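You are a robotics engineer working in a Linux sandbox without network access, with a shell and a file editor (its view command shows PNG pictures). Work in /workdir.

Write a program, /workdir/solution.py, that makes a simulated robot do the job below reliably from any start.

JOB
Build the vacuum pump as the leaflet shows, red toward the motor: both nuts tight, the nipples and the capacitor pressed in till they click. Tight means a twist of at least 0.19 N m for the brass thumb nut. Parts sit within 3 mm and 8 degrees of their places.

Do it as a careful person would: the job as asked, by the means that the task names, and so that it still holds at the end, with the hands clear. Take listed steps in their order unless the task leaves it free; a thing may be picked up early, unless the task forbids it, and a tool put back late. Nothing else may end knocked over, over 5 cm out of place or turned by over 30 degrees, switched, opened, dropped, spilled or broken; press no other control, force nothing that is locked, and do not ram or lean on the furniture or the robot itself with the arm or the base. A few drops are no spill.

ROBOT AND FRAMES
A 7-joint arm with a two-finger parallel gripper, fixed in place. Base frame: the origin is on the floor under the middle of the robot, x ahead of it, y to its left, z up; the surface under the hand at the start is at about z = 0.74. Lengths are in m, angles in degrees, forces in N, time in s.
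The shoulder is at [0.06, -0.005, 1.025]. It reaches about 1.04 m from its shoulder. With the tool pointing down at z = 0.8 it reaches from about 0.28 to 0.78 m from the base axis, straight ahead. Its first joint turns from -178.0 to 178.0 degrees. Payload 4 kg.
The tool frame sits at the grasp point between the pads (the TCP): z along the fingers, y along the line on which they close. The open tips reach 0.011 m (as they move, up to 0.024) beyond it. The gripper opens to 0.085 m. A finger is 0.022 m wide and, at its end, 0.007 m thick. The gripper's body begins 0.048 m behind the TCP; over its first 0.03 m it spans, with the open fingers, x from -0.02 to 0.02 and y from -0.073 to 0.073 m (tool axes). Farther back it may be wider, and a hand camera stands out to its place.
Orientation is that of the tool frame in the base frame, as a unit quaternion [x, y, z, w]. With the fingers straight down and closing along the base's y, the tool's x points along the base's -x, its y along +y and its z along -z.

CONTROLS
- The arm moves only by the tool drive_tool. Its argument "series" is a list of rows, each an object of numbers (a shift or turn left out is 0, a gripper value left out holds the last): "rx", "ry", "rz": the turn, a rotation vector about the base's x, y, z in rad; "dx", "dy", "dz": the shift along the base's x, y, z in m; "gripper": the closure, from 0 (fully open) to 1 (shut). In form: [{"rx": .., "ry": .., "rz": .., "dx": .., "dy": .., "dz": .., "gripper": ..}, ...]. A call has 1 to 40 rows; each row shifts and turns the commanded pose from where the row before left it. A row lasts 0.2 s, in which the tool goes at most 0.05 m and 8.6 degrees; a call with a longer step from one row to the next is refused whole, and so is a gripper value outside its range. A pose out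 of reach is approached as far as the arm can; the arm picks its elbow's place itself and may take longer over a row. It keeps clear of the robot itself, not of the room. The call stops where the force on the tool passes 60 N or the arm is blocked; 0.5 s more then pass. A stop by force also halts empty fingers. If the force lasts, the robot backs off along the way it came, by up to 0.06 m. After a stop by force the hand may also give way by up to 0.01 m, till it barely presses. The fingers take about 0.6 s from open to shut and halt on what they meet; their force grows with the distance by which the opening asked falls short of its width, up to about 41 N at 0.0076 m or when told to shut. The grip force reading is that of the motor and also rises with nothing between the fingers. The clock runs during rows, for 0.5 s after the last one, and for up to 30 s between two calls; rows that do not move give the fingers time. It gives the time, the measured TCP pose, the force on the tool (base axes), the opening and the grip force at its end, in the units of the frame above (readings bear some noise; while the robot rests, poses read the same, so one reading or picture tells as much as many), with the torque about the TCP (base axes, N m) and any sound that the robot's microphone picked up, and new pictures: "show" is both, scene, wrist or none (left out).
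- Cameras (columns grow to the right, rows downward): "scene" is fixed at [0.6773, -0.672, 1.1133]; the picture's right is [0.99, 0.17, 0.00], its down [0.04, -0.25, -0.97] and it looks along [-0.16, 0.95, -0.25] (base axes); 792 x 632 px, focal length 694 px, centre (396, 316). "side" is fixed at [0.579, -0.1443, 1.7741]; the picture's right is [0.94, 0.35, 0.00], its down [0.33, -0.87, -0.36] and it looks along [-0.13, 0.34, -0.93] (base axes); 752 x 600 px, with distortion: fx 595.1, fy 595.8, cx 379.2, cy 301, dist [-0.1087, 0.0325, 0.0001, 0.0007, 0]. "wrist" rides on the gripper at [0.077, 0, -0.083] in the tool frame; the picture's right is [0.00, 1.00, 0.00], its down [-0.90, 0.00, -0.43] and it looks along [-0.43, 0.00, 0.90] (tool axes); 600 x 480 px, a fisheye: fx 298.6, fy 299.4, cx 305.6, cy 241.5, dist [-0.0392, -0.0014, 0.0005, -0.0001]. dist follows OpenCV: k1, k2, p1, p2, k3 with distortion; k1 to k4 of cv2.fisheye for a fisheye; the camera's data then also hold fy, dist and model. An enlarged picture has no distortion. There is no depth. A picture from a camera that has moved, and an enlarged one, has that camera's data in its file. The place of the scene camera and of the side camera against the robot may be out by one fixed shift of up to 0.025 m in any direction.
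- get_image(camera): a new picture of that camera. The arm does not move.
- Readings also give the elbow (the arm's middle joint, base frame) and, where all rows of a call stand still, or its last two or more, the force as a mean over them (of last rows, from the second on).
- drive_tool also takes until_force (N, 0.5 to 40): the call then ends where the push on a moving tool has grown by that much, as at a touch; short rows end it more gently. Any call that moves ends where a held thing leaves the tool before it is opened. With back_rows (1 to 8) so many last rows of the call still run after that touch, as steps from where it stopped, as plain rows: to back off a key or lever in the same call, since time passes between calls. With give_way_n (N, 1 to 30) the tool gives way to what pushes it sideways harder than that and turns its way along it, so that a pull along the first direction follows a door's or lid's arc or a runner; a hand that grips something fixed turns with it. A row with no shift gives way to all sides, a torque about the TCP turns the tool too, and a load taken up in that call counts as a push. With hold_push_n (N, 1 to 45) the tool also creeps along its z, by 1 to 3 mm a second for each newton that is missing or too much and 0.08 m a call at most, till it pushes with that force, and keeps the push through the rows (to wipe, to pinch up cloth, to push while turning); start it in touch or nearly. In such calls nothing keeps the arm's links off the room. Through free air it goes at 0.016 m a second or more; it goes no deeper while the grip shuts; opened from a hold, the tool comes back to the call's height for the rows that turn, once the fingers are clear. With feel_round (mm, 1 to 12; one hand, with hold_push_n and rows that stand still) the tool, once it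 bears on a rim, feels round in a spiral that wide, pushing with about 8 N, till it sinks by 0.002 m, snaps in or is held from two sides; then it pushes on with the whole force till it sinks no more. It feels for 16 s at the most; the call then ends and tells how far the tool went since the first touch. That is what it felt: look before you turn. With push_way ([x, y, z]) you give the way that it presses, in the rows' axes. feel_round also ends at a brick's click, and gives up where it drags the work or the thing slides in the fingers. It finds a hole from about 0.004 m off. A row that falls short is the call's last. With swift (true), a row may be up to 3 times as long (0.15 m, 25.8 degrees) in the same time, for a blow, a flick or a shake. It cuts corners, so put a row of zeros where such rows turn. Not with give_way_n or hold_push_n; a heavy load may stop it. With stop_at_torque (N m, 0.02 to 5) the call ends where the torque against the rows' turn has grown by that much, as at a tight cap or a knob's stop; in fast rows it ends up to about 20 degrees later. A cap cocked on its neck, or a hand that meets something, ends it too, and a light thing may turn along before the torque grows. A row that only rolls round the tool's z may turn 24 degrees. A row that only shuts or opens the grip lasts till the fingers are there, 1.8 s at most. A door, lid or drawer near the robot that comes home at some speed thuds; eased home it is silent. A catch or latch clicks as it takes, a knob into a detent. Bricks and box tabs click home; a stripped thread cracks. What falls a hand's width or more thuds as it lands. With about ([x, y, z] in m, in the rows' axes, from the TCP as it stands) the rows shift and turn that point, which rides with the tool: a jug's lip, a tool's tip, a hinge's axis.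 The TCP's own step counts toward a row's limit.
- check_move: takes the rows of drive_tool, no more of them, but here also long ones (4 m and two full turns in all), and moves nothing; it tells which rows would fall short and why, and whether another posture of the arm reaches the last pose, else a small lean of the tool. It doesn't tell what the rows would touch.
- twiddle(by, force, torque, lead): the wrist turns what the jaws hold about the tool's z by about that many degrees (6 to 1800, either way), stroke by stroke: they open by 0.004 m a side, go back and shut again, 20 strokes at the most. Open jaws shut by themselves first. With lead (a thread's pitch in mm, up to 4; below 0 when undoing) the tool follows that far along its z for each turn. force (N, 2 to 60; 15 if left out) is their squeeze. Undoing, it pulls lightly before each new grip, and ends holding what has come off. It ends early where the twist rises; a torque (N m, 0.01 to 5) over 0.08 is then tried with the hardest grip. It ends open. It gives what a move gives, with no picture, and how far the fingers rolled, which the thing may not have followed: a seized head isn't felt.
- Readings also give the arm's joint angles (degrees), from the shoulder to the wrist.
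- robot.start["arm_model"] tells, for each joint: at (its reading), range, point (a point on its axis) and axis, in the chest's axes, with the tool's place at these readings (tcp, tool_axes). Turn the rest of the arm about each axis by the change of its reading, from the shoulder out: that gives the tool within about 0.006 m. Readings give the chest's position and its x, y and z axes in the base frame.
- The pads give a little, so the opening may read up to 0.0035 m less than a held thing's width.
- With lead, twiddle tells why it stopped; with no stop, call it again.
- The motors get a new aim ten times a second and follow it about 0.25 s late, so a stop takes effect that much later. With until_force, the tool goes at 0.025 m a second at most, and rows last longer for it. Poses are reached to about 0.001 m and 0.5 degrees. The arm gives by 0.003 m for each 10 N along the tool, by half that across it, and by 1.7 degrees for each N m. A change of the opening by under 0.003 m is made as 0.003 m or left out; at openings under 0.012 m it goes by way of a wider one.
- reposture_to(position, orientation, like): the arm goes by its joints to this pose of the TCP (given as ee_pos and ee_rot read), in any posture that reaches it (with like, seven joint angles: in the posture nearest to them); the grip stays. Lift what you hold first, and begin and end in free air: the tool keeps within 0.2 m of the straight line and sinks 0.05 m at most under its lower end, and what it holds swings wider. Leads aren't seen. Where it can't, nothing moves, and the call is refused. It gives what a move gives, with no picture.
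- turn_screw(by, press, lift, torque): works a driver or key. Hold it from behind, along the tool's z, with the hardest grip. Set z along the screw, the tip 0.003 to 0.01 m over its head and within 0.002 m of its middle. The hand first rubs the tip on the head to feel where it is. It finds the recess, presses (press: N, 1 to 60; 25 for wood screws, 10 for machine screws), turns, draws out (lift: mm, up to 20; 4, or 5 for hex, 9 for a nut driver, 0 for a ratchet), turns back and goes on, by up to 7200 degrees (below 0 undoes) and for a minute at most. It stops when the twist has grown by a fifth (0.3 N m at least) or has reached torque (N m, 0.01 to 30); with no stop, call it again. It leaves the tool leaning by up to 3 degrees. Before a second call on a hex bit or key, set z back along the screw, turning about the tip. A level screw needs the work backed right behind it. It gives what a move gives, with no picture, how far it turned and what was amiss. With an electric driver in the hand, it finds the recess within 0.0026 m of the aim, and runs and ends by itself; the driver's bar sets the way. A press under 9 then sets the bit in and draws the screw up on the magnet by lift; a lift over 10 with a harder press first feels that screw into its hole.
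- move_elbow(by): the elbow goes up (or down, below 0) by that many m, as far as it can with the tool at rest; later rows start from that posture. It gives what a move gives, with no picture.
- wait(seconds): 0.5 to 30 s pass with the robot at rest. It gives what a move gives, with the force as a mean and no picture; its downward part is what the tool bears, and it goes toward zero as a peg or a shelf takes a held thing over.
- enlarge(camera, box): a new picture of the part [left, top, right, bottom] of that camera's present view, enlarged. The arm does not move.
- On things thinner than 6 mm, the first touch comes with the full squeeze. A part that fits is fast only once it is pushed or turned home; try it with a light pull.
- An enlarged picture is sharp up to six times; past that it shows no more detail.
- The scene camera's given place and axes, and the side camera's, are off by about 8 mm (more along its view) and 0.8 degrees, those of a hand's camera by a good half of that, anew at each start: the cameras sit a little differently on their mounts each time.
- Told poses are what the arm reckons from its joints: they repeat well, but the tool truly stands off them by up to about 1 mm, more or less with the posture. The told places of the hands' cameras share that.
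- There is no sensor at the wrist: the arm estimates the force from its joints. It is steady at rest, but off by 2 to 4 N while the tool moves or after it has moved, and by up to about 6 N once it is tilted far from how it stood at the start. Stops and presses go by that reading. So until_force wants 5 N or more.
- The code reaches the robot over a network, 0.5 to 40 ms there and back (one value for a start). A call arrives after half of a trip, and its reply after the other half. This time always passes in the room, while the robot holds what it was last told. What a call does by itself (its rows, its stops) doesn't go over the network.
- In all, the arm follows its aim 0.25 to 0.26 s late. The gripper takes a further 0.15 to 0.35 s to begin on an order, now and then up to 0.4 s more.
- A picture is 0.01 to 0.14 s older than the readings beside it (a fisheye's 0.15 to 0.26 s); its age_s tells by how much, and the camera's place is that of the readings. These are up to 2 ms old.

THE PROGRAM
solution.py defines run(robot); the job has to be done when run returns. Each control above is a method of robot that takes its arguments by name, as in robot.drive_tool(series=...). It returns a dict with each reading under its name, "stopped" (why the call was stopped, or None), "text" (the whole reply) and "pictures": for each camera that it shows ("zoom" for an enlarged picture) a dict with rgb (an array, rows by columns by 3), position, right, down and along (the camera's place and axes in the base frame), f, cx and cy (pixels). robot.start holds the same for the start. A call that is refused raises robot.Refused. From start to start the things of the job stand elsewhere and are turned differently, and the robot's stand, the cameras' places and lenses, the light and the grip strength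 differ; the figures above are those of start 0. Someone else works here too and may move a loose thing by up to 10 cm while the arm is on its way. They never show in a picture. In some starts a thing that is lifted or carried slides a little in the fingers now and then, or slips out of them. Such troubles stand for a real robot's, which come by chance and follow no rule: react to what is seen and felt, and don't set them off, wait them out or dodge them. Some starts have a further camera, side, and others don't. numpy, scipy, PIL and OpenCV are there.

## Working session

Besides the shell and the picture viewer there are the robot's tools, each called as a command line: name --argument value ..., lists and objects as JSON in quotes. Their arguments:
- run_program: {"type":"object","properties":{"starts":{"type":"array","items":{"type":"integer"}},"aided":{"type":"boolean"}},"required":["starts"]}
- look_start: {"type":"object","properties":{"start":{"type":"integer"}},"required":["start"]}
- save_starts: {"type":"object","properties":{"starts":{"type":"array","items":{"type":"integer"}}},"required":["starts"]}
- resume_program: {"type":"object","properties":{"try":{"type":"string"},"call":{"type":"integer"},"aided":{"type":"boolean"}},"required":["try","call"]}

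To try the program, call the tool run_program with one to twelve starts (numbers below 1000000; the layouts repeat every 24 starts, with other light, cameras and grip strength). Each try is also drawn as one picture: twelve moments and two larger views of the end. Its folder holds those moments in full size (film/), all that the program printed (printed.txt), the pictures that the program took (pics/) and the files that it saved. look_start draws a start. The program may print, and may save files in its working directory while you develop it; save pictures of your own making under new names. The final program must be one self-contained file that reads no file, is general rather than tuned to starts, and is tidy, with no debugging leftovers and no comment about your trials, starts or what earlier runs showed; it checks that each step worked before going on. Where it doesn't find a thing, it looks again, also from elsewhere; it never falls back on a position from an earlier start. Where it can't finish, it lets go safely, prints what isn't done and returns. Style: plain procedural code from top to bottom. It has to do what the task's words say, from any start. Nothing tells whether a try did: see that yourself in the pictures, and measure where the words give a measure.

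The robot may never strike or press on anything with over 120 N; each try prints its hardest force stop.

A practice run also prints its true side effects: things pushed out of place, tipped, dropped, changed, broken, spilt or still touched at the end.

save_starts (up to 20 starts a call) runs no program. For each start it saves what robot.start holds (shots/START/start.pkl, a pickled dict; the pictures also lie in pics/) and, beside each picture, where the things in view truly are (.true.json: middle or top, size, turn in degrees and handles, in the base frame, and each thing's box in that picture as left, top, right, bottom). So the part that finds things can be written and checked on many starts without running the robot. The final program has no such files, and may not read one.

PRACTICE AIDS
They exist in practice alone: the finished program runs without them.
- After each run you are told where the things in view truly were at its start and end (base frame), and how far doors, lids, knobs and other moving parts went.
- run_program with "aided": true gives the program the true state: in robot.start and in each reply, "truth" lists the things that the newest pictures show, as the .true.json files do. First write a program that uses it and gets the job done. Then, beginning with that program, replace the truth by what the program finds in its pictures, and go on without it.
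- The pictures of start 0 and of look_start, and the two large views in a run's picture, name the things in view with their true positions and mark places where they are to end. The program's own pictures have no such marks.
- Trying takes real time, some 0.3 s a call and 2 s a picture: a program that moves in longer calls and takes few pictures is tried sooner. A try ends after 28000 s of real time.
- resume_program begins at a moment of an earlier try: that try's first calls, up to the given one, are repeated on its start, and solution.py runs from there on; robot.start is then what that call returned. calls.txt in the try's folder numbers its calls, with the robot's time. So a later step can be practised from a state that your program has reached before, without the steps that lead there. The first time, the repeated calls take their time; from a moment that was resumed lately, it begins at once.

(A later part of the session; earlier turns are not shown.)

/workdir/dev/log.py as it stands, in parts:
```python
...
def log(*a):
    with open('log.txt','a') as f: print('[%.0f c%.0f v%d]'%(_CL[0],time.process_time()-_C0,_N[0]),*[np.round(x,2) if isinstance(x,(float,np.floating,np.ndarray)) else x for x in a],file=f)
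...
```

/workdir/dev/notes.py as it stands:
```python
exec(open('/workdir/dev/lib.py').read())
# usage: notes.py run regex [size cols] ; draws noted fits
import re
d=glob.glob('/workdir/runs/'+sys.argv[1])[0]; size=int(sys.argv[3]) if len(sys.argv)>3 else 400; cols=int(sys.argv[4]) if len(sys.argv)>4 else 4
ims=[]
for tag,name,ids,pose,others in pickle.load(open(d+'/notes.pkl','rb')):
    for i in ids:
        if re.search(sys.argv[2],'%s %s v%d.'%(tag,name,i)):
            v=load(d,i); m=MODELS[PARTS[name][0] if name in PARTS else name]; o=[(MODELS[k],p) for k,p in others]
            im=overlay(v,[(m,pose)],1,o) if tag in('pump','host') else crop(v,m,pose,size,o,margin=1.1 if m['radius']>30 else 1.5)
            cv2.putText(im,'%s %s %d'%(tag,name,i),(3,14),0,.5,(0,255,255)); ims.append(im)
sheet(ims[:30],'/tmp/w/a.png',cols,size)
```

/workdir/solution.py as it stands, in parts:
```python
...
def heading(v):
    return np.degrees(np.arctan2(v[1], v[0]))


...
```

View /tmp/w/a.png

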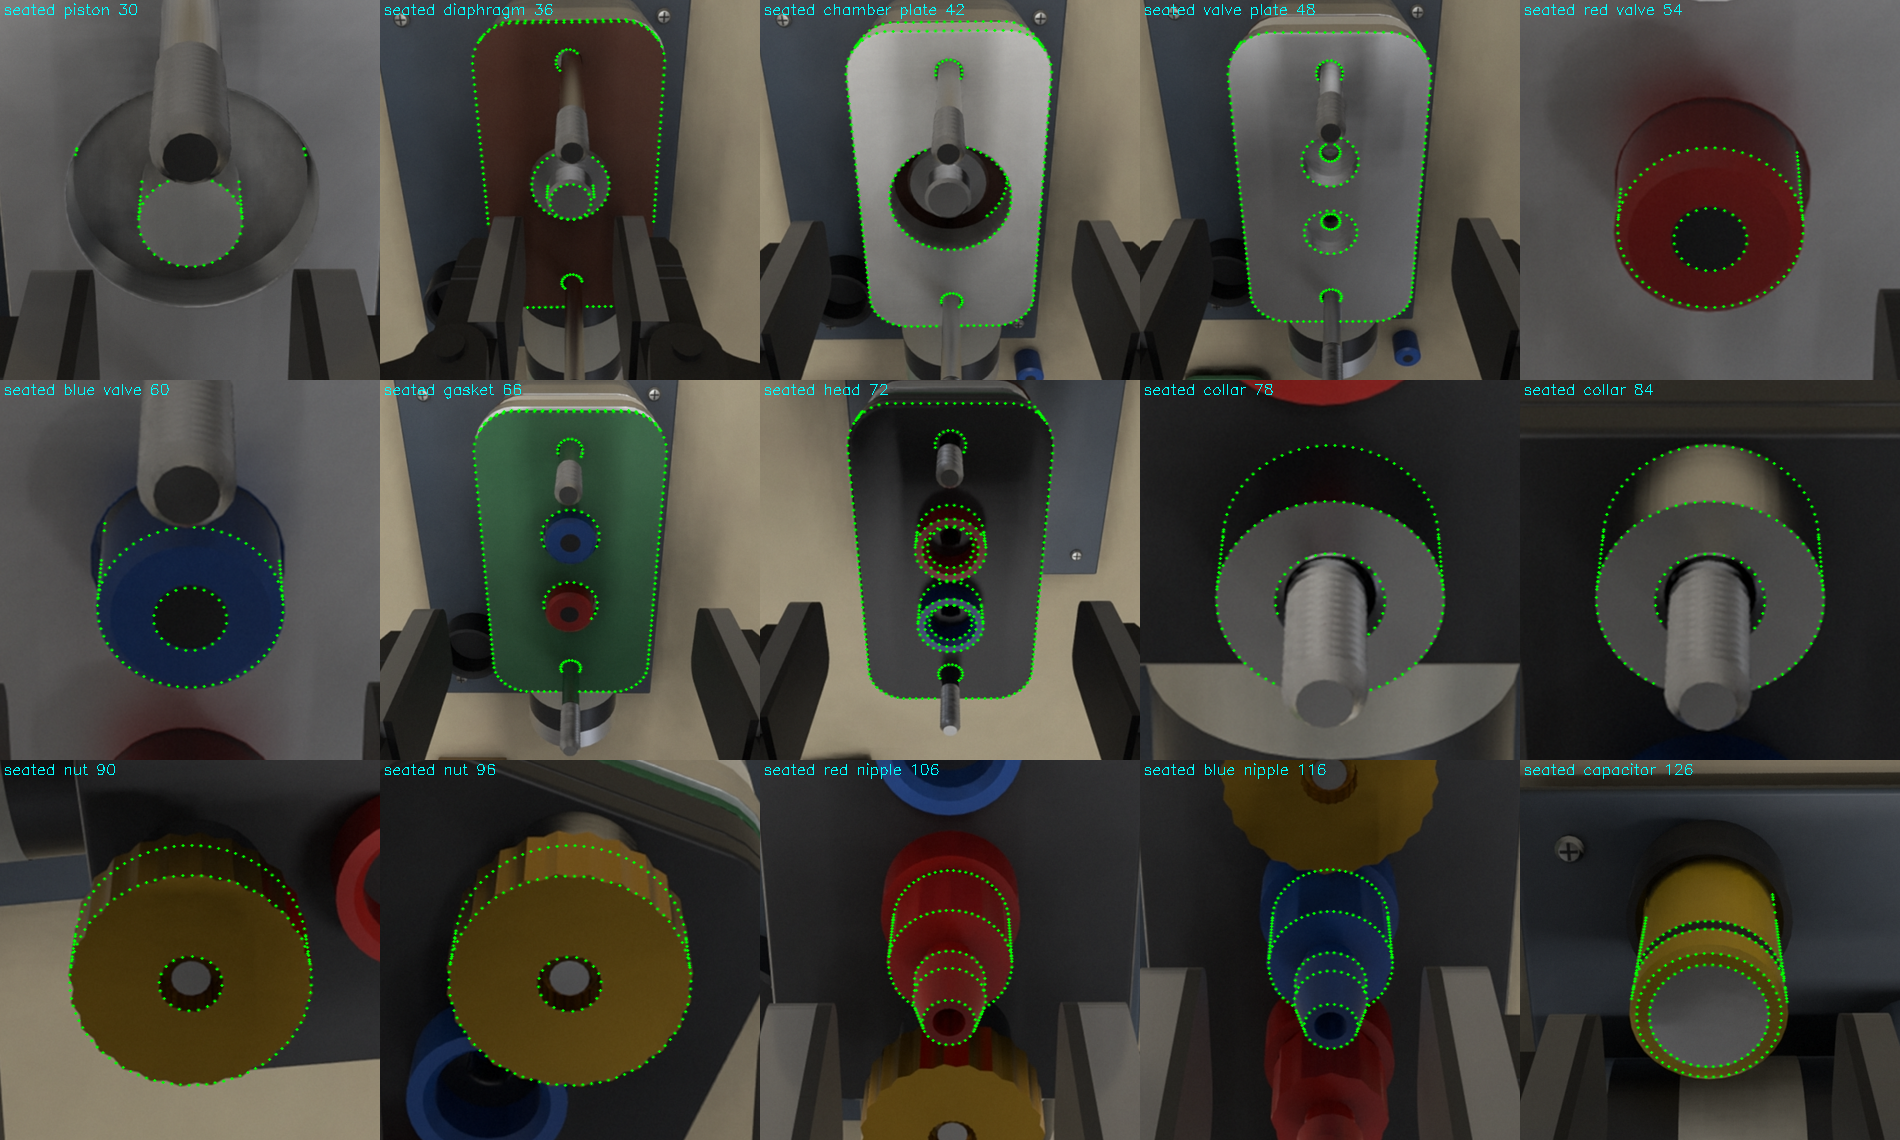

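```bash
cd /workdir && grep -n -B2 -A1 "522.4" runs/012_start4/calls.txt; awk '{d=$2-t; t=$2; s[$4]+=d; n[$4]++} END{for(k in s) print k,n[k],s[k]}' runs/012_start4/calls.txt; cat > dev/r3.py <<'E'
def run(robot):
    def d(tag,rows,**k):
        t=time.time(); r=robot.drive_tool(series=rows,**k)
        log(tag,r['clock'],'%.0fs'%(time.time()-t),np.array(r['ee_pos'])*1000,round(heading(Rotation.from_quat(r['ee_rot']).as_matrix()[:,0]),1),r['ft_force'],r['ft_torque'][2],r['finger_gap'],r['finger_force'],r['joint angles'][2::4],r['stopped'] and r['stopped'][:70],r.get('heard'))
        return r
    G=lambda g:[{'gripper':1-g/85}]
    R=lambda deg,step:[{'rz':-np.radians(step)*np.sign(deg)}]*int(round(abs(deg)/step))
    d('open',G(32)+R(-216,23.9))
    for k in range(6):
        d('turn',G(22)+[{'dz':-.00087}]+R(312,23.9),stop_at_torque=.3)
        d('back',G(31)+R(-312,23.9))
    d('grip',G(15))
    for k in range(3):
        r=d('slow',R(100,5),stop_at_torque=.15)
        if r['stopped']: break
    d('open',G(31)); d('back',R(-200,20)); d('grip',G(15))
    for k in range(24):
        r=d('step',R(2 if k<12 else 6,1 if k<12 else 2))
        if r.get('heard'): break
    d('open',G(31))
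E
cat src/*.py dev/log.py dev/r3.py > solution.py; python3 dev/notes.py 012* '(found|held) (nut|capacitor|collar)' 380 5
```

```text
334-334 460.4 s drive_tool
335-335 462.3 s drive_tool
336:336 522.4 s twiddle
337-337 592.5 s twiddle
drive_tool 272 611.4
wait 104 106.4
twiddle 6 373
reposture_to 3 22.2
move_elbow 14 21.7
enlarge 125 4.2
```

View /tmp/w/a.png

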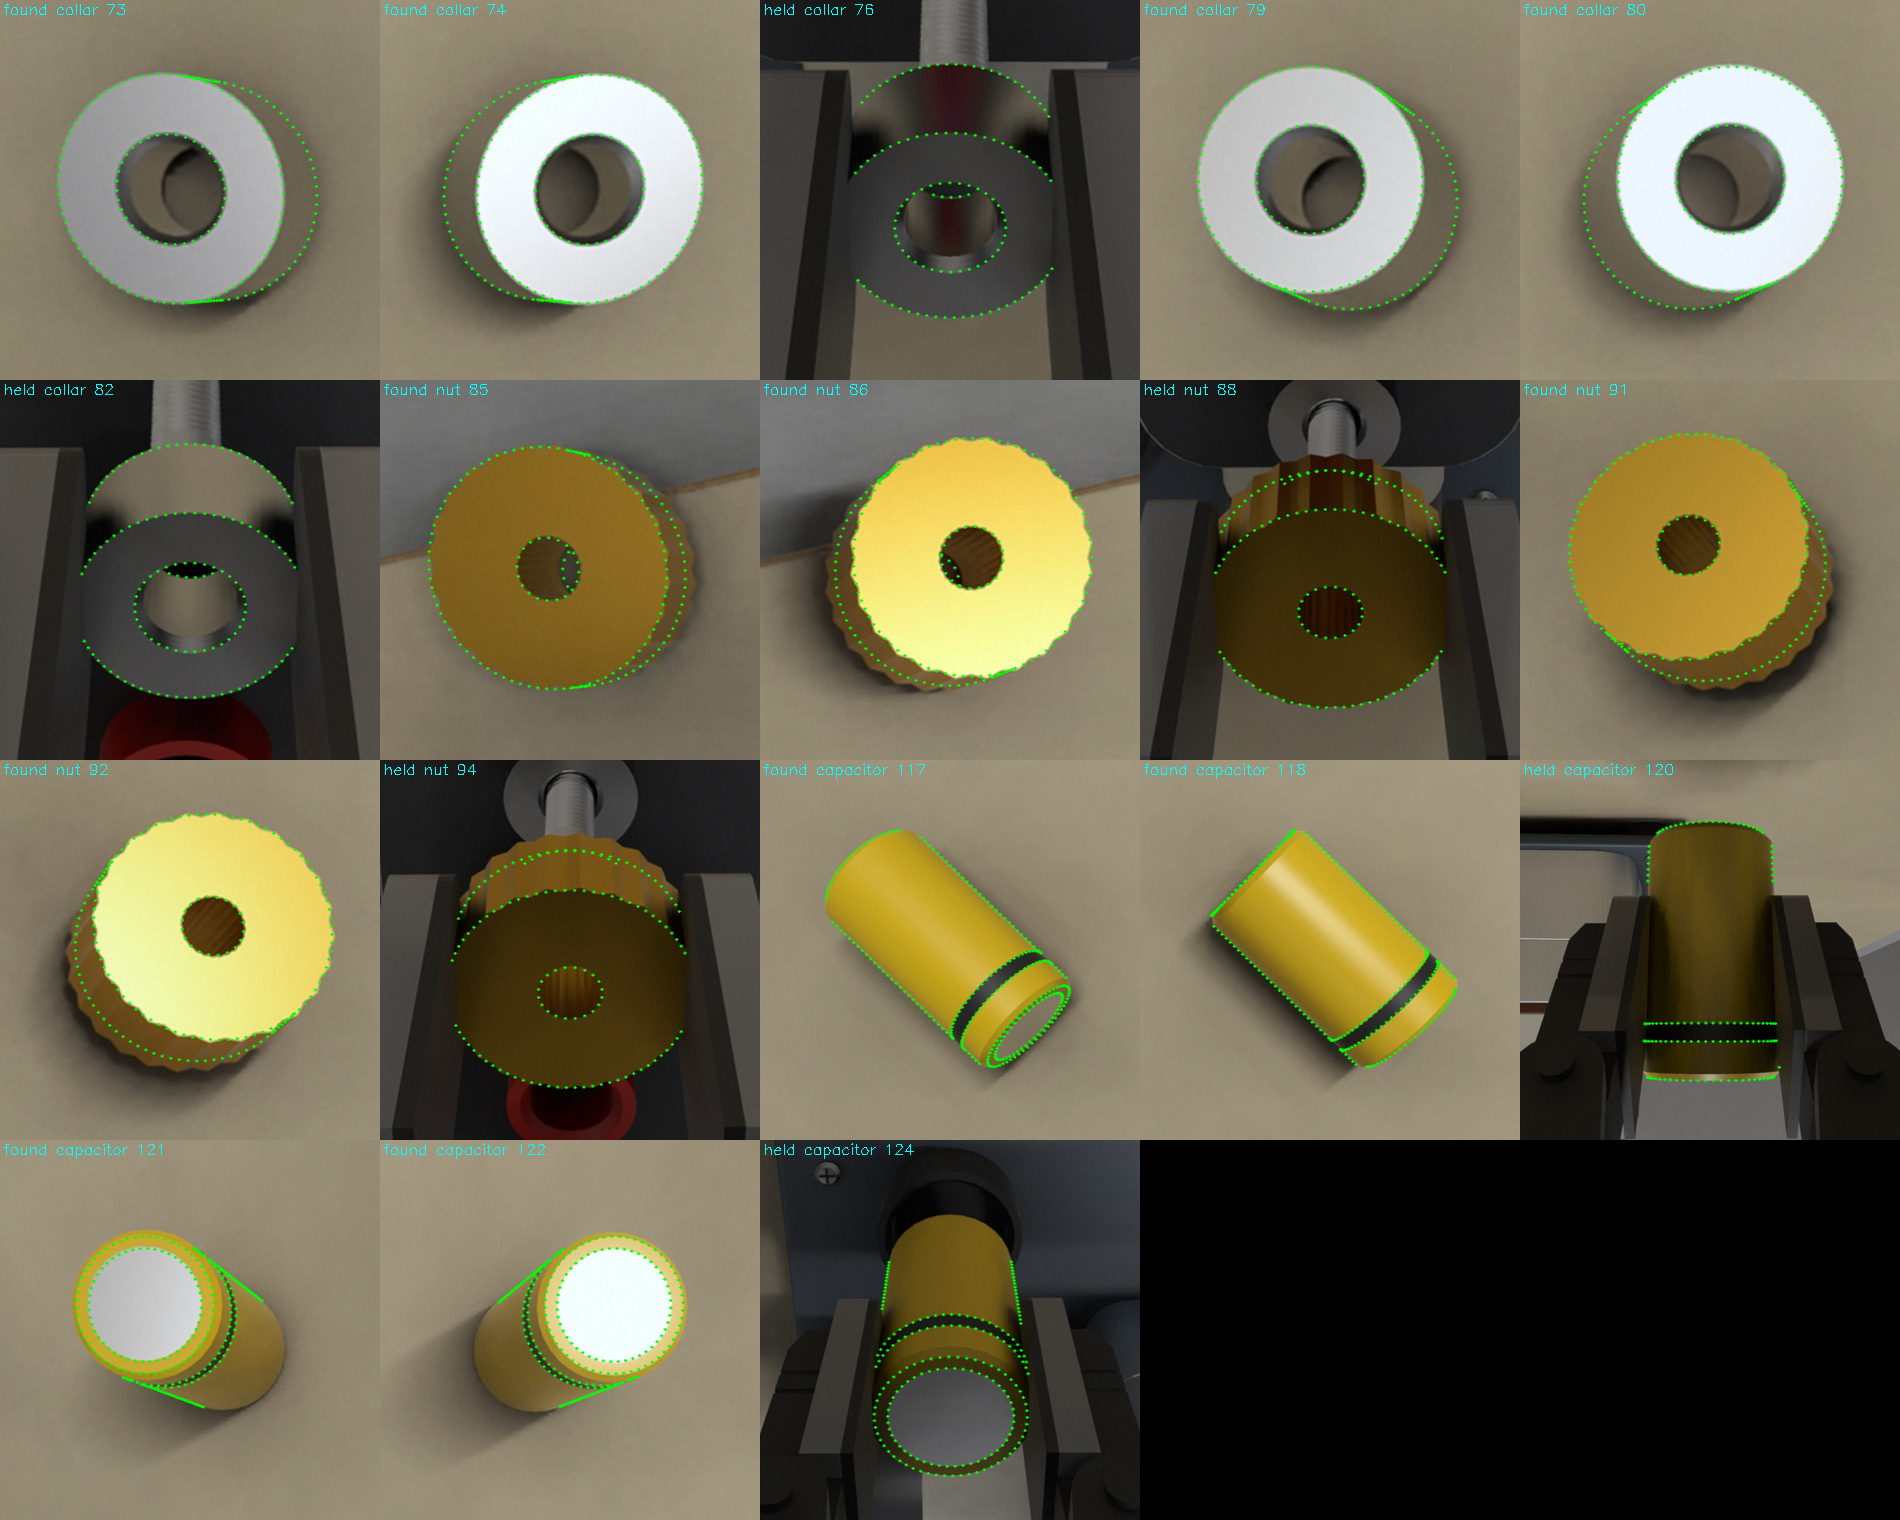

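```bash
cd /workdir && wc -l src/*.py dev/*.py && cat src/a_head.py src/b_models.py
```

```text
   81 src/a_head.py
  170 src/b_models.py
  312 src/c_fit.py
  116 src/d_arm.py
   89 src/e_travel.py
  106 src/f_find.py
  216 src/g_search.py
  208 src/h_grip.py
  100 src/i_build.py
    9 dev/cal_check.py
   93 dev/lib.py
   25 dev/log.py
   12 dev/notes.py
   13 dev/r1.py
   13 dev/r2.py
   20 dev/r3.py
    6 dev/rep.py
   16 dev/sheet.py
   20 dev/x_base.py
 1625 total
"""Builds the vacuum pump of the leaflet.

Lengths are in mm and poses are 4 x 4 matrices in the base frame. Every part has a small solid
model whose edges are fitted to enlarged pictures of the hand camera: on the bench, in the
fingers, and again on the pump, to see that it sits.
"""
from itertools import product

import cv2
import numpy as np
from scipy.optimize import least_squares
from scipy.spatial.transform import Rotation

UP = np.array([0.0, 0.0, 1.0])
TABLE = 740.0


class Setback(Exception):
    """A step did not work out; it may be tried again."""


# ---------------------------------------------------------------- poses

def unit(v):
    v = np.asarray(v, float)
    return v / np.maximum(np.linalg.norm(v, axis=-1, keepdims=True), 1e-9)


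def pose_of(position=(0, 0, 0), axes=np.eye(3)):
    pose = np.eye(4)
    pose[:3, :3], pose[:3, 3] = axes, position
    return pose


def shift(x=0.0, y=0.0, z=0.0):
    return pose_of((x, y, z))


def turn(axis, degrees):
    return pose_of(axes=Rotation.from_euler(axis, degrees, degrees=True).as_matrix())


def twist(six):
    """The pose made of a shift and a rotation vector."""
    return pose_of(six[:3], Rotation.from_rotvec(six[3:]).as_matrix())


def inverse(pose):
    return pose_of(-pose[:3, 3] @ pose[:3, :3], pose[:3, :3].T)


def apply(pose, points):
    return np.asarray(points, float) @ pose[:3, :3].T + pose[:3, 3]


def rotation_between(start, end):
    return Rotation.from_matrix(end[:3, :3] @ start[:3, :3].T).as_rotvec()


def tipping(start, end):
    """The least turn that takes one direction into another."""
    return twist(np.r_[0, 0, 0, unit(np.cross(start, end)) * np.radians(angle(start, end))])


def angle(a, b):
    return np.degrees(np.arccos(np.clip(unit(a) @ unit(b), -1, 1)))


def heading(v):
    return np.degrees(np.arctan2(v[1], v[0]))


def wrap(degrees):
    return (degrees + 180) % 360 - 180


def hand_down(yaw, pitch=0.0, roll=0.0):
    """The tool pointing down with its camera toward yaw; a positive pitch raises the camera."""
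    return turn("z", yaw) @ turn("x", 180 + roll) @ turn("y", pitch)


# ---------------------------------------------------------------- the parts and the hand

def solid(profile, at=(0, 0), core=(0, 0), cut=False, frame=None):
    """A profile of (radius, height) swept round a point, or round a rectangle of half sizes core.

    A third number 0 marks a corner of the profile that pictures do not show as a line.
    """
    rows = np.array([(tuple(row) + (1,))[:3] for row in profile], float)
    rows[:, 1] += 1e-4 * np.arange(len(rows))
    return {"profile": rows, "at": np.array(at, float), "core": np.array(core, float), "cut": cut, "frame": frame}


def hole(profile, at=(0, 0)):
    return solid(profile, at, cut=True)


def pair(make, profile, distance):
    return [make(profile, (x, 0)) for x in (-distance, distance)]


def plate(thickness, bore=3.5):
    return [solid([(12, 0), (12, thickness)], core=(37.9, 14.9))] + pair(hole, [(bore, 0, 0), (bore, thickness)], STUD)


def make_model(shapes, height, radius, step, play=0.25):
    """radius bounds the model, step spaces its edge points, and its true edges may be off by play."""
    return {"shapes": shapes, "height": height, "radius": radius, "step": step, "play": play,
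            "middle": np.array([0, 0, height / 2]), "round": not shapes[0]["core"].any()}


# The pump's frame lies on the board under the bore, with x pointing away from the motor.
STUD, PORT, STUD_TOP, SOCKET = 39.0, 12.5, 118.0, (-83.1, 51.0)
BASE_PLATE = solid([(0.5, 6, 0), (0.5, 10)], (-35, 15), (88, 58))
MODELS = {
    "body": make_model([
        BASE_PLATE,
        solid([(12, 10, 0), (12, 55.9)], core=(37.9, 14.9)),
        hole([(17.75, 38), (17.75, 55.9)]),
        solid([(3.85, 38, 0), (3.85, 45.3), (2.6, 47)]),
        *pair(solid, [(2.7, 56, 0), (2.7, 103, 0), (3, 103, 0), (3, 116.5, 0), (2, STUD_TOP)], STUD),
        solid([(15, 10), (15, 24.2)], SOCKET),
        hole([(13.15, 11, 0), (13.15, 24.2)], SOCKET),
        solid([(22, 50, 0), (22, 65.8), (22, 90), (22, 103.6), (22, 115, 0), (18, 120, 0)],
              frame=shift(z=33) @ turn("y", -90))], STUD_TOP, 110, 3),
    "piston": make_model([solid([(15, 0), (17, 2), (17, 6), (7, 6, 0), (7, 18)])], 18, 19, 1.2),
    "diaphragm": make_model(plate(3) + [solid([(12, 3, 0), (12, 4.5), (7, 4.5, 0), (7, 13, 0), (6, 14)])], 14, 55, 2),
    "chamber plate": make_model(plate(11.8) + [hole([(18, 0), (18, 11.8)])], 12, 55, 2),
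    "valve plate": make_model(plate(9.7) + pair(hole, [(3, 0, 0), (3, 3.8), (8.2, 3.8, 0), (8.2, 9.7)], PORT), 10, 55, 2),
    "valve": make_model([solid([(6.4, 0, 0), (7.45, 1.2), (7.45, 13.7), (6.3, 15, 0), (2.9, 15.3)])], 15, 11, 0.7),
    "gasket": make_model(plate(2) + pair(hole, [(8.75, 0, 0), (8.75, 2)], PORT), 2, 55, 2),
    "head": make_model(plate(12, 4) + pair(solid, [(9.5, 12), (9.5, 21)], PORT)
                       + pair(hole, [(6.25, 10, 0), (6.25, 19.4), (7.5, 21)], PORT), 21, 55, 2),
    "collar": make_model([solid([(8.5, 0), (8.5, 9)]), hole([(4.1, 0), (3.4, 1, 0), (3.4, 8, 0), (4.1, 9)])], 9, 10, 0.7),
    "nut": make_model([solid([(8, 0), (8, 7, 0), (12.3, 7), (12.3, 14)]), hole([(3.2, 0), (3.2, 14)])], 14, 14, 0.9, 0.4),
    "nipple": make_model([solid([(4.85, 0), (5.9, 1.3, 0), (5.9, 9, 0), (7.8, 9), (7.8, 20), (3.25, 20, 0), (3.25, 24, 0),
                                 (4.35, 24), (3.25, 28, 0), (4.35, 28), (3.1, 33)])], 33, 18, 0.8, 0.35),
    "capacitor": make_model([solid([(11.3, 0), (12.5, 1.3, 0), (12.5, 36), (12.5, 38.9), (12.5, 43.9, 0), (11.4, 45),
                                    (9.4, 45)])], 45, 26, 1.2),
}

# The pump is screwed to a board with two pairs of rails. The board lies on the table.
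BOARD = solid([(0.5, -10, 0), (0.5, 0)], (-35, -20), (398, 163))
TABLE_TOP = solid([(0.5, -40, 0), (0.5, -10)], (-35, 60), (475, 285))
BENCH = make_model([BOARD, TABLE_TOP] + [solid([(0.5, 0, 0), (0.5, 8)], (x, 66), (3.5, 21.5))
                                         for x in (-378, -322, -248, -192)], 0, 2000, 4)
LEAFLET = make_model([solid([(0.5, -3, 0), (0.5, 0)], (0, 149.6), (209.6, 149.6), frame=turn("x", 60))], 0, 400, 6, 2)

# For each part: its model, its colour, and the tilts at which it can rest, the usual one first.
PARTS = {
    "piston": ("piston", "white", (0, 131, 180, 90)),
    "diaphragm": ("diaphragm", "red", (0,)),
    "chamber plate": ("chamber plate", "white", (0,)),
    "valve plate": ("valve plate", "white", (0,)),
    "red valve": ("valve", "red", (0, 90, 180)),
    "blue valve": ("valve", "blue", (0, 90, 180)),
    "gasket": ("gasket", "green", (0,)),
    "head": ("head", "black", (0,)),
    "collar": ("collar", "grey", (0, 90)),
    "nut": ("nut", "yellow", (0, 90, 180)),
    "red nipple": ("nipple", "red", (90, 0)),
    "blue nipple": ("nipple", "blue", (90, 0)),
    "capacitor": ("capacitor", "yellow", (90, 0, 180)),
}

# Grips on an upright part: the width, the heights to which the fingertips may reach, and the directions of closing.
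ANY_WAY, ACROSS, LENGTHWISE = range(0, 360, 15), (90, 270), (0, 180)
GRIPS = {
    "piston": [(14, (13, 14.5), ANY_WAY)],
    "diaphragm": [(14, (6, 8), ANY_WAY)],
    "chamber plate": [(54, (2.5, 4.5, 6.5), ACROSS)],
    "valve plate": [(54, (2, 3.5, 5), ACROSS)],
    "valve": [(15, (7.5, 10), ANY_WAY)],
    "gasket": [(54, (-2, -0.5, 0.6), ACROSS)],
    "head": [(54, (2.5, 4.5, 6.5), ACROSS), (44, (13.5,), LENGTHWISE)],
    "collar": [(17, (1.5, 4), ANY_WAY)],
    "nut": [(24.5, (6, 8.5, 10.8), ANY_WAY)],
    "nipple": [(15.4, (11, 14), ANY_WAY)],
    "capacitor": [(25, (25,), ANY_WAY)],
}
# Grips on a round part that is not upright: the width, and where along its axis.
SIDE_GRIPS = {"piston": (34, 4), "valve": (15, 10), "collar": (17, 7), "nut": (24.5, 10), "nipple": (15.4, 17.5),
              "capacitor": (25, 26)}

# The leaflet's steps: each part with its place in the pump's frame.
STEPS = [("piston", (0, 0, 38)), ("diaphragm", (0, 0, 56)), ("chamber plate", (0, 0, 59)), ("valve plate", (0, 0, 71)),
         ("red valve", (-PORT, 0, 75)), ("blue valve", (PORT, 0, 75)), ("gasket", (0, 0, 81)), ("head", (0, 0, 83)),
         ("collar", (-STUD, 0, 95)), ("collar", (STUD, 0, 95)), ("nut", (-STUD, 0, 104)), ("nut", (STUD, 0, 104)),
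         ("red nipple", (-PORT, 0, 95)), ("blue nipple", (PORT, 0, 95)), ("capacitor", (*SOCKET, 10))]

UPPER_ARM, FOREARM, WRIST = 420.8, 314.3, 309.5


def tip_reach(gap):
    """How far the fingertips stand beyond the TCP at this opening."""
    return np.sqrt(57.15 ** 2 - (gap / 2 - 6) ** 2) - 32.75


def box(xs, ys, zs):
    """A box along the tool's axes: the pose that takes tool points into it, and its half sizes."""
    bounds = np.array([xs, ys, zs], float)
    return pose_of(-bounds.mean(axis=1)), np.abs(bounds[:, 1] - bounds[:, 0]) / 2


def link(start, end, half_width, half_thickness):
    """A box between two points (y, z) of the tool's middle plane."""
    way, middle = np.subtract(end, start), np.add(end, start) / 2
    return (inverse(shift(0, *middle) @ turn("x", heading(way))),
            np.array([half_width, np.linalg.norm(way) / 2 + half_thickness, half_thickness]))


def finger_boxes(gap):
    tip, boxes = tip_reach(gap), []
    for side in (-1, 1):
        y = gap / 2
        boxes += [box((-11, 11), (side * y, side * (y + 7)), (tip - 38, tip)),
                  box((-9, 9), (side * (y + 6), side * (y + 14.5)), (tip - 44, tip - 6.5)),
                  link((side * (y + 7), tip - 45), (side * (y + 25), tip - 52), 14, 7),
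                  link((side * (y + 7), tip - 45), (side * 12.7, -77), 19.5, 6),
                  link((side * (y + 25), tip - 52), (side * (62 + 0.07 * gap), -80), 14, 8)]
    return boxes


HAND_BOXES = [box((-20, 20), (-38, 38), (-85, -64)), box((-37, 37), (-37, 37), (-340, -85)),
              box((-60, -37), (-15, 15), (-115, -75)), box((37, 101), (-15, 15), (-115, -78)),
              box((37, 85), (-48, 48), (-160, -130))]


def box_points(boxes, spacing):
    points = []
    for frame, half in boxes:
        grid = np.stack(np.meshgrid(*[np.linspace(-1, 1, int(2 * h / spacing) + 2) for h in half]), -1).reshape(-1, 3)
        points.append(apply(inverse(frame), grid[np.abs(grid).max(axis=1) == 1] * half))
    return np.vstack(points)


def hand_points(gap):
    """Points on the hand's surface in the tool frame, densest at the fingertips."""
    fingers = finger_boxes(gap)
    tips = box_points(fingers, 3.5)
    return np.vstack([tips[tips[:, 2] > tip_reach(gap) - 12], box_points(fingers, 10), box_points(HAND_BOXES, 18)])


def model_points(model):
    """Points along all corners of a part."""
    if "points" not in model:
        model["points"] = np.vstack([ring(shape, r, z, 3)[0] for shape in model["shapes"] if not shape["cut"]
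                                     for r, z, _ in shape["profile"]])
    return model["points"]
```

```bash
cd /workdir && cat dev/r3.py dev/r2.py dev/log.py && ls runs
```

```text
def run(robot):
    def d(tag,rows,**k):
        t=time.time(); r=robot.drive_tool(series=rows,**k)
        log(tag,r['clock'],'%.0fs'%(time.time()-t),np.array(r['ee_pos'])*1000,round(heading(Rotation.from_quat(r['ee_rot']).as_matrix()[:,0]),1),r['ft_force'],r['ft_torque'][2],r['finger_gap'],r['finger_force'],r['joint angles'][2::4],r['stopped'] and r['stopped'][:70],r.get('heard'))
        return r
    G=lambda g:[{'gripper':1-g/85}]
    R=lambda deg,step:[{'rz':-np.radians(step)*np.sign(deg)}]*int(round(abs(deg)/step))
    d('open',G(32)+R(-216,23.9))
    for k in range(6):
        d('turn',G(22)+[{'dz':-.00087}]+R(312,23.9),stop_at_torque=.3)
        d('back',G(31)+R(-312,23.9))
    d('grip',G(15))
    for k in range(3):
        r=d('slow',R(100,5),stop_at_torque=.15)
        if r['stopped']: break
    d('open',G(31)); d('back',R(-200,20)); d('grip',G(15))
    for k in range(24):
        r=d('step',R(2 if k<12 else 6,1 if k<12 else 2))
        if r.get('heard'): break
    d('open',G(31))
_NOTES=[]
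def note(tag,name,views,pose,others=()):
    key=lambda m:[k for k in MODELS if MODELS[k] is m][0]
    _NOTES.append((tag,name,[v['id'] for v in views],pose.copy(),[(key(m),p) for m,p in others])); pickle.dump(_NOTES,open('notes.pkl','wb'))
def run(robot):
    job=start_job(robot)
    try:
        find_bench(job); log(six(job['pump']),six(job['mount']),six(inverse(job['pump'])@job['fixed'][2][1]))
        survey(job); log(missing(job))
        for name,place in STEPS:
            dump(job,'job%d'%len(job['built'])); log('STEP',len(job['built']),name)
            put_in(job,fetch(job,name),place)
    except Exception: log(traceback.format_exc())


# ======== dev logging
import pickle,time,os,sys,traceback
np.set_printoptions(suppress=True,linewidth=250,legacy='1.25')
_mv=make_view; _N=[0]; _T0=time.time(); _C0=time.process_time(); _CL=[0]; _J=[0]
def six(T): return np.round(np.r_[T[:3,3],np.degrees(Rotation.from_matrix(T[:3,:3]).as_rotvec())],2)
def log(*a):
    with open('log.txt','a') as f: print('[%.0f c%.0f v%d]'%(_CL[0],time.process_time()-_C0,_N[0]),*[np.round(x,2) if isinstance(x,(float,np.floating,np.ndarray)) else x for x in a],file=f)
def make_view(picture,tool,gap,mount):
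    v=_mv(picture,tool,gap,mount)
    _N[0]+=1; v['id']=_N[0]
    os.makedirs('v',exist_ok=True)
    p={k:x for k,x in picture.items() if k!='rgb'}; p['png']=cv2.imencode('.png',np.asarray(picture['rgb']),[cv2.IMWRITE_PNG_COMPRESSION,1])[1]
    p['joints']=_J[0]
    pickle.dump((p,tool,gap,mount),open('v/%03d.pkl'%_N[0],'wb'))
    return v
_kr=keep_readings
def keep_readings(job,reply):
    _kr(job,reply); _CL[0]=reply['clock']; _J[0]=job['joints']
    if reply.get('stopped') or reply.get('sound'): log('  STOP',reply.get('stopped'),'|',reply.get('sound'),job['force'])
    with open('replies.txt','a') as f: print(reply.get('text'),'\n',file=f)
def dump(job,name):
    for p in job['loose']+job['built']: p.pop('views',0)
    pickle.dump({k:v for k,v in job.items() if k not in('robot',)},open(name+'.pkl','wb'))
002_start0
003_start4
004_start4
005_start4
006_start4
007_start7
007_start8
008_start0
008_start1
008_start10
008_start11
008_start2
008_start3
008_start4
008_start5
008_start6
008_start7
008_start8
008_start9
009_start2
010_start1
010_start11
010_start2
010_start5
010_start6
010_start8
010_start9
011_start4
012_start4
```

resume_program --try "012_start4" --call 335

```text
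start 4: the program ran to its end; ended at 572 s after 43 calls; force stops 0; side effects: none; picture: runs/013_start4/film.png
truly, at the start (base frame, m): piston middle [0.467, 0.23, 0.759], turned 139.0 degrees; diaphragm middle [0.221, 0.546, 0.757], turned 132.0 degrees; chamber plate middle [0.296, 0.395, 0.756], turned -41.0 degrees; valve plate middle [0.167, 0.461, 0.755], turned 140.0 degrees; red valve middle [0.359, 0.252, 0.757], turned 123.0 degrees; blue valve middle [0.395, 0.353, 0.757], turned 20.0 degrees; pump gasket middle [0.42, 0.479, 0.759], turned -45.0 degrees; pump head middle [0.715, 0.183, 0.76], turned 138.0 degrees; steel collar middle [0.484, 0.102, 0.754], turned -3.0 degrees; steel collar middle [0.668, -0.008, 0.754], turned 140.0 degrees; brass thumb nut middle [0.641, 0.362, 0.757], turned -178.0 degrees; brass thumb nut middle [0.6, 0.023, 0.757], turned -175.0 degrees; red hose nipple middle [0.752, 0.081, 0.758], turned -40.0 degrees; blue hose nipple middle [0.636, -0.041, 0.758], turned 121.0 degrees; motor capacitor middle [0.627, 0.077, 0.762], turned 62.0 degrees; pump body middle [0.515, 0.313, 0.809], turned -45.0 degrees
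truly, at the end (base frame, m): piston middle [0.53, 0.278, 0.797], turned 62.0 degrees; diaphragm middle [0.53, 0.279, 0.813], turned -45.0 degrees; chamber plate middle [0.53, 0.278, 0.815], turned 135.0 degrees; valve plate middle [0.53, 0.278, 0.826], turned -45.0 degrees; red valve middle [0.521, 0.287, 0.832], turned 34.0 degrees; blue valve middle [0.539, 0.269, 0.832], turned -25.0 degrees; pump gasket middle [0.529, 0.278, 0.832], turned 135.0 degrees; pump head middle [0.529, 0.279, 0.844], turned -45.0 degrees; steel collar middle [0.502, 0.305, 0.851], turned -67.0 degrees; steel collar middle [0.558, 0.25, 0.851], turned 97.0 degrees; brass thumb nut middle [0.502, 0.306, 0.863], turned -27.0 degrees; brass thumb nut middle [0.6, 0.023, 0.757], turned -175.0 degrees; red hose nipple middle [0.753, 0.082, 0.758], turned 49.0 degrees; blue hose nipple middle [0.637, -0.041, 0.758], turned 34.0 degrees; motor capacitor middle [0.628, 0.076, 0.763], turned -36.0 degrees; pump body middle [0.515, 0.313, 0.809], turned -45.0 degrees
```

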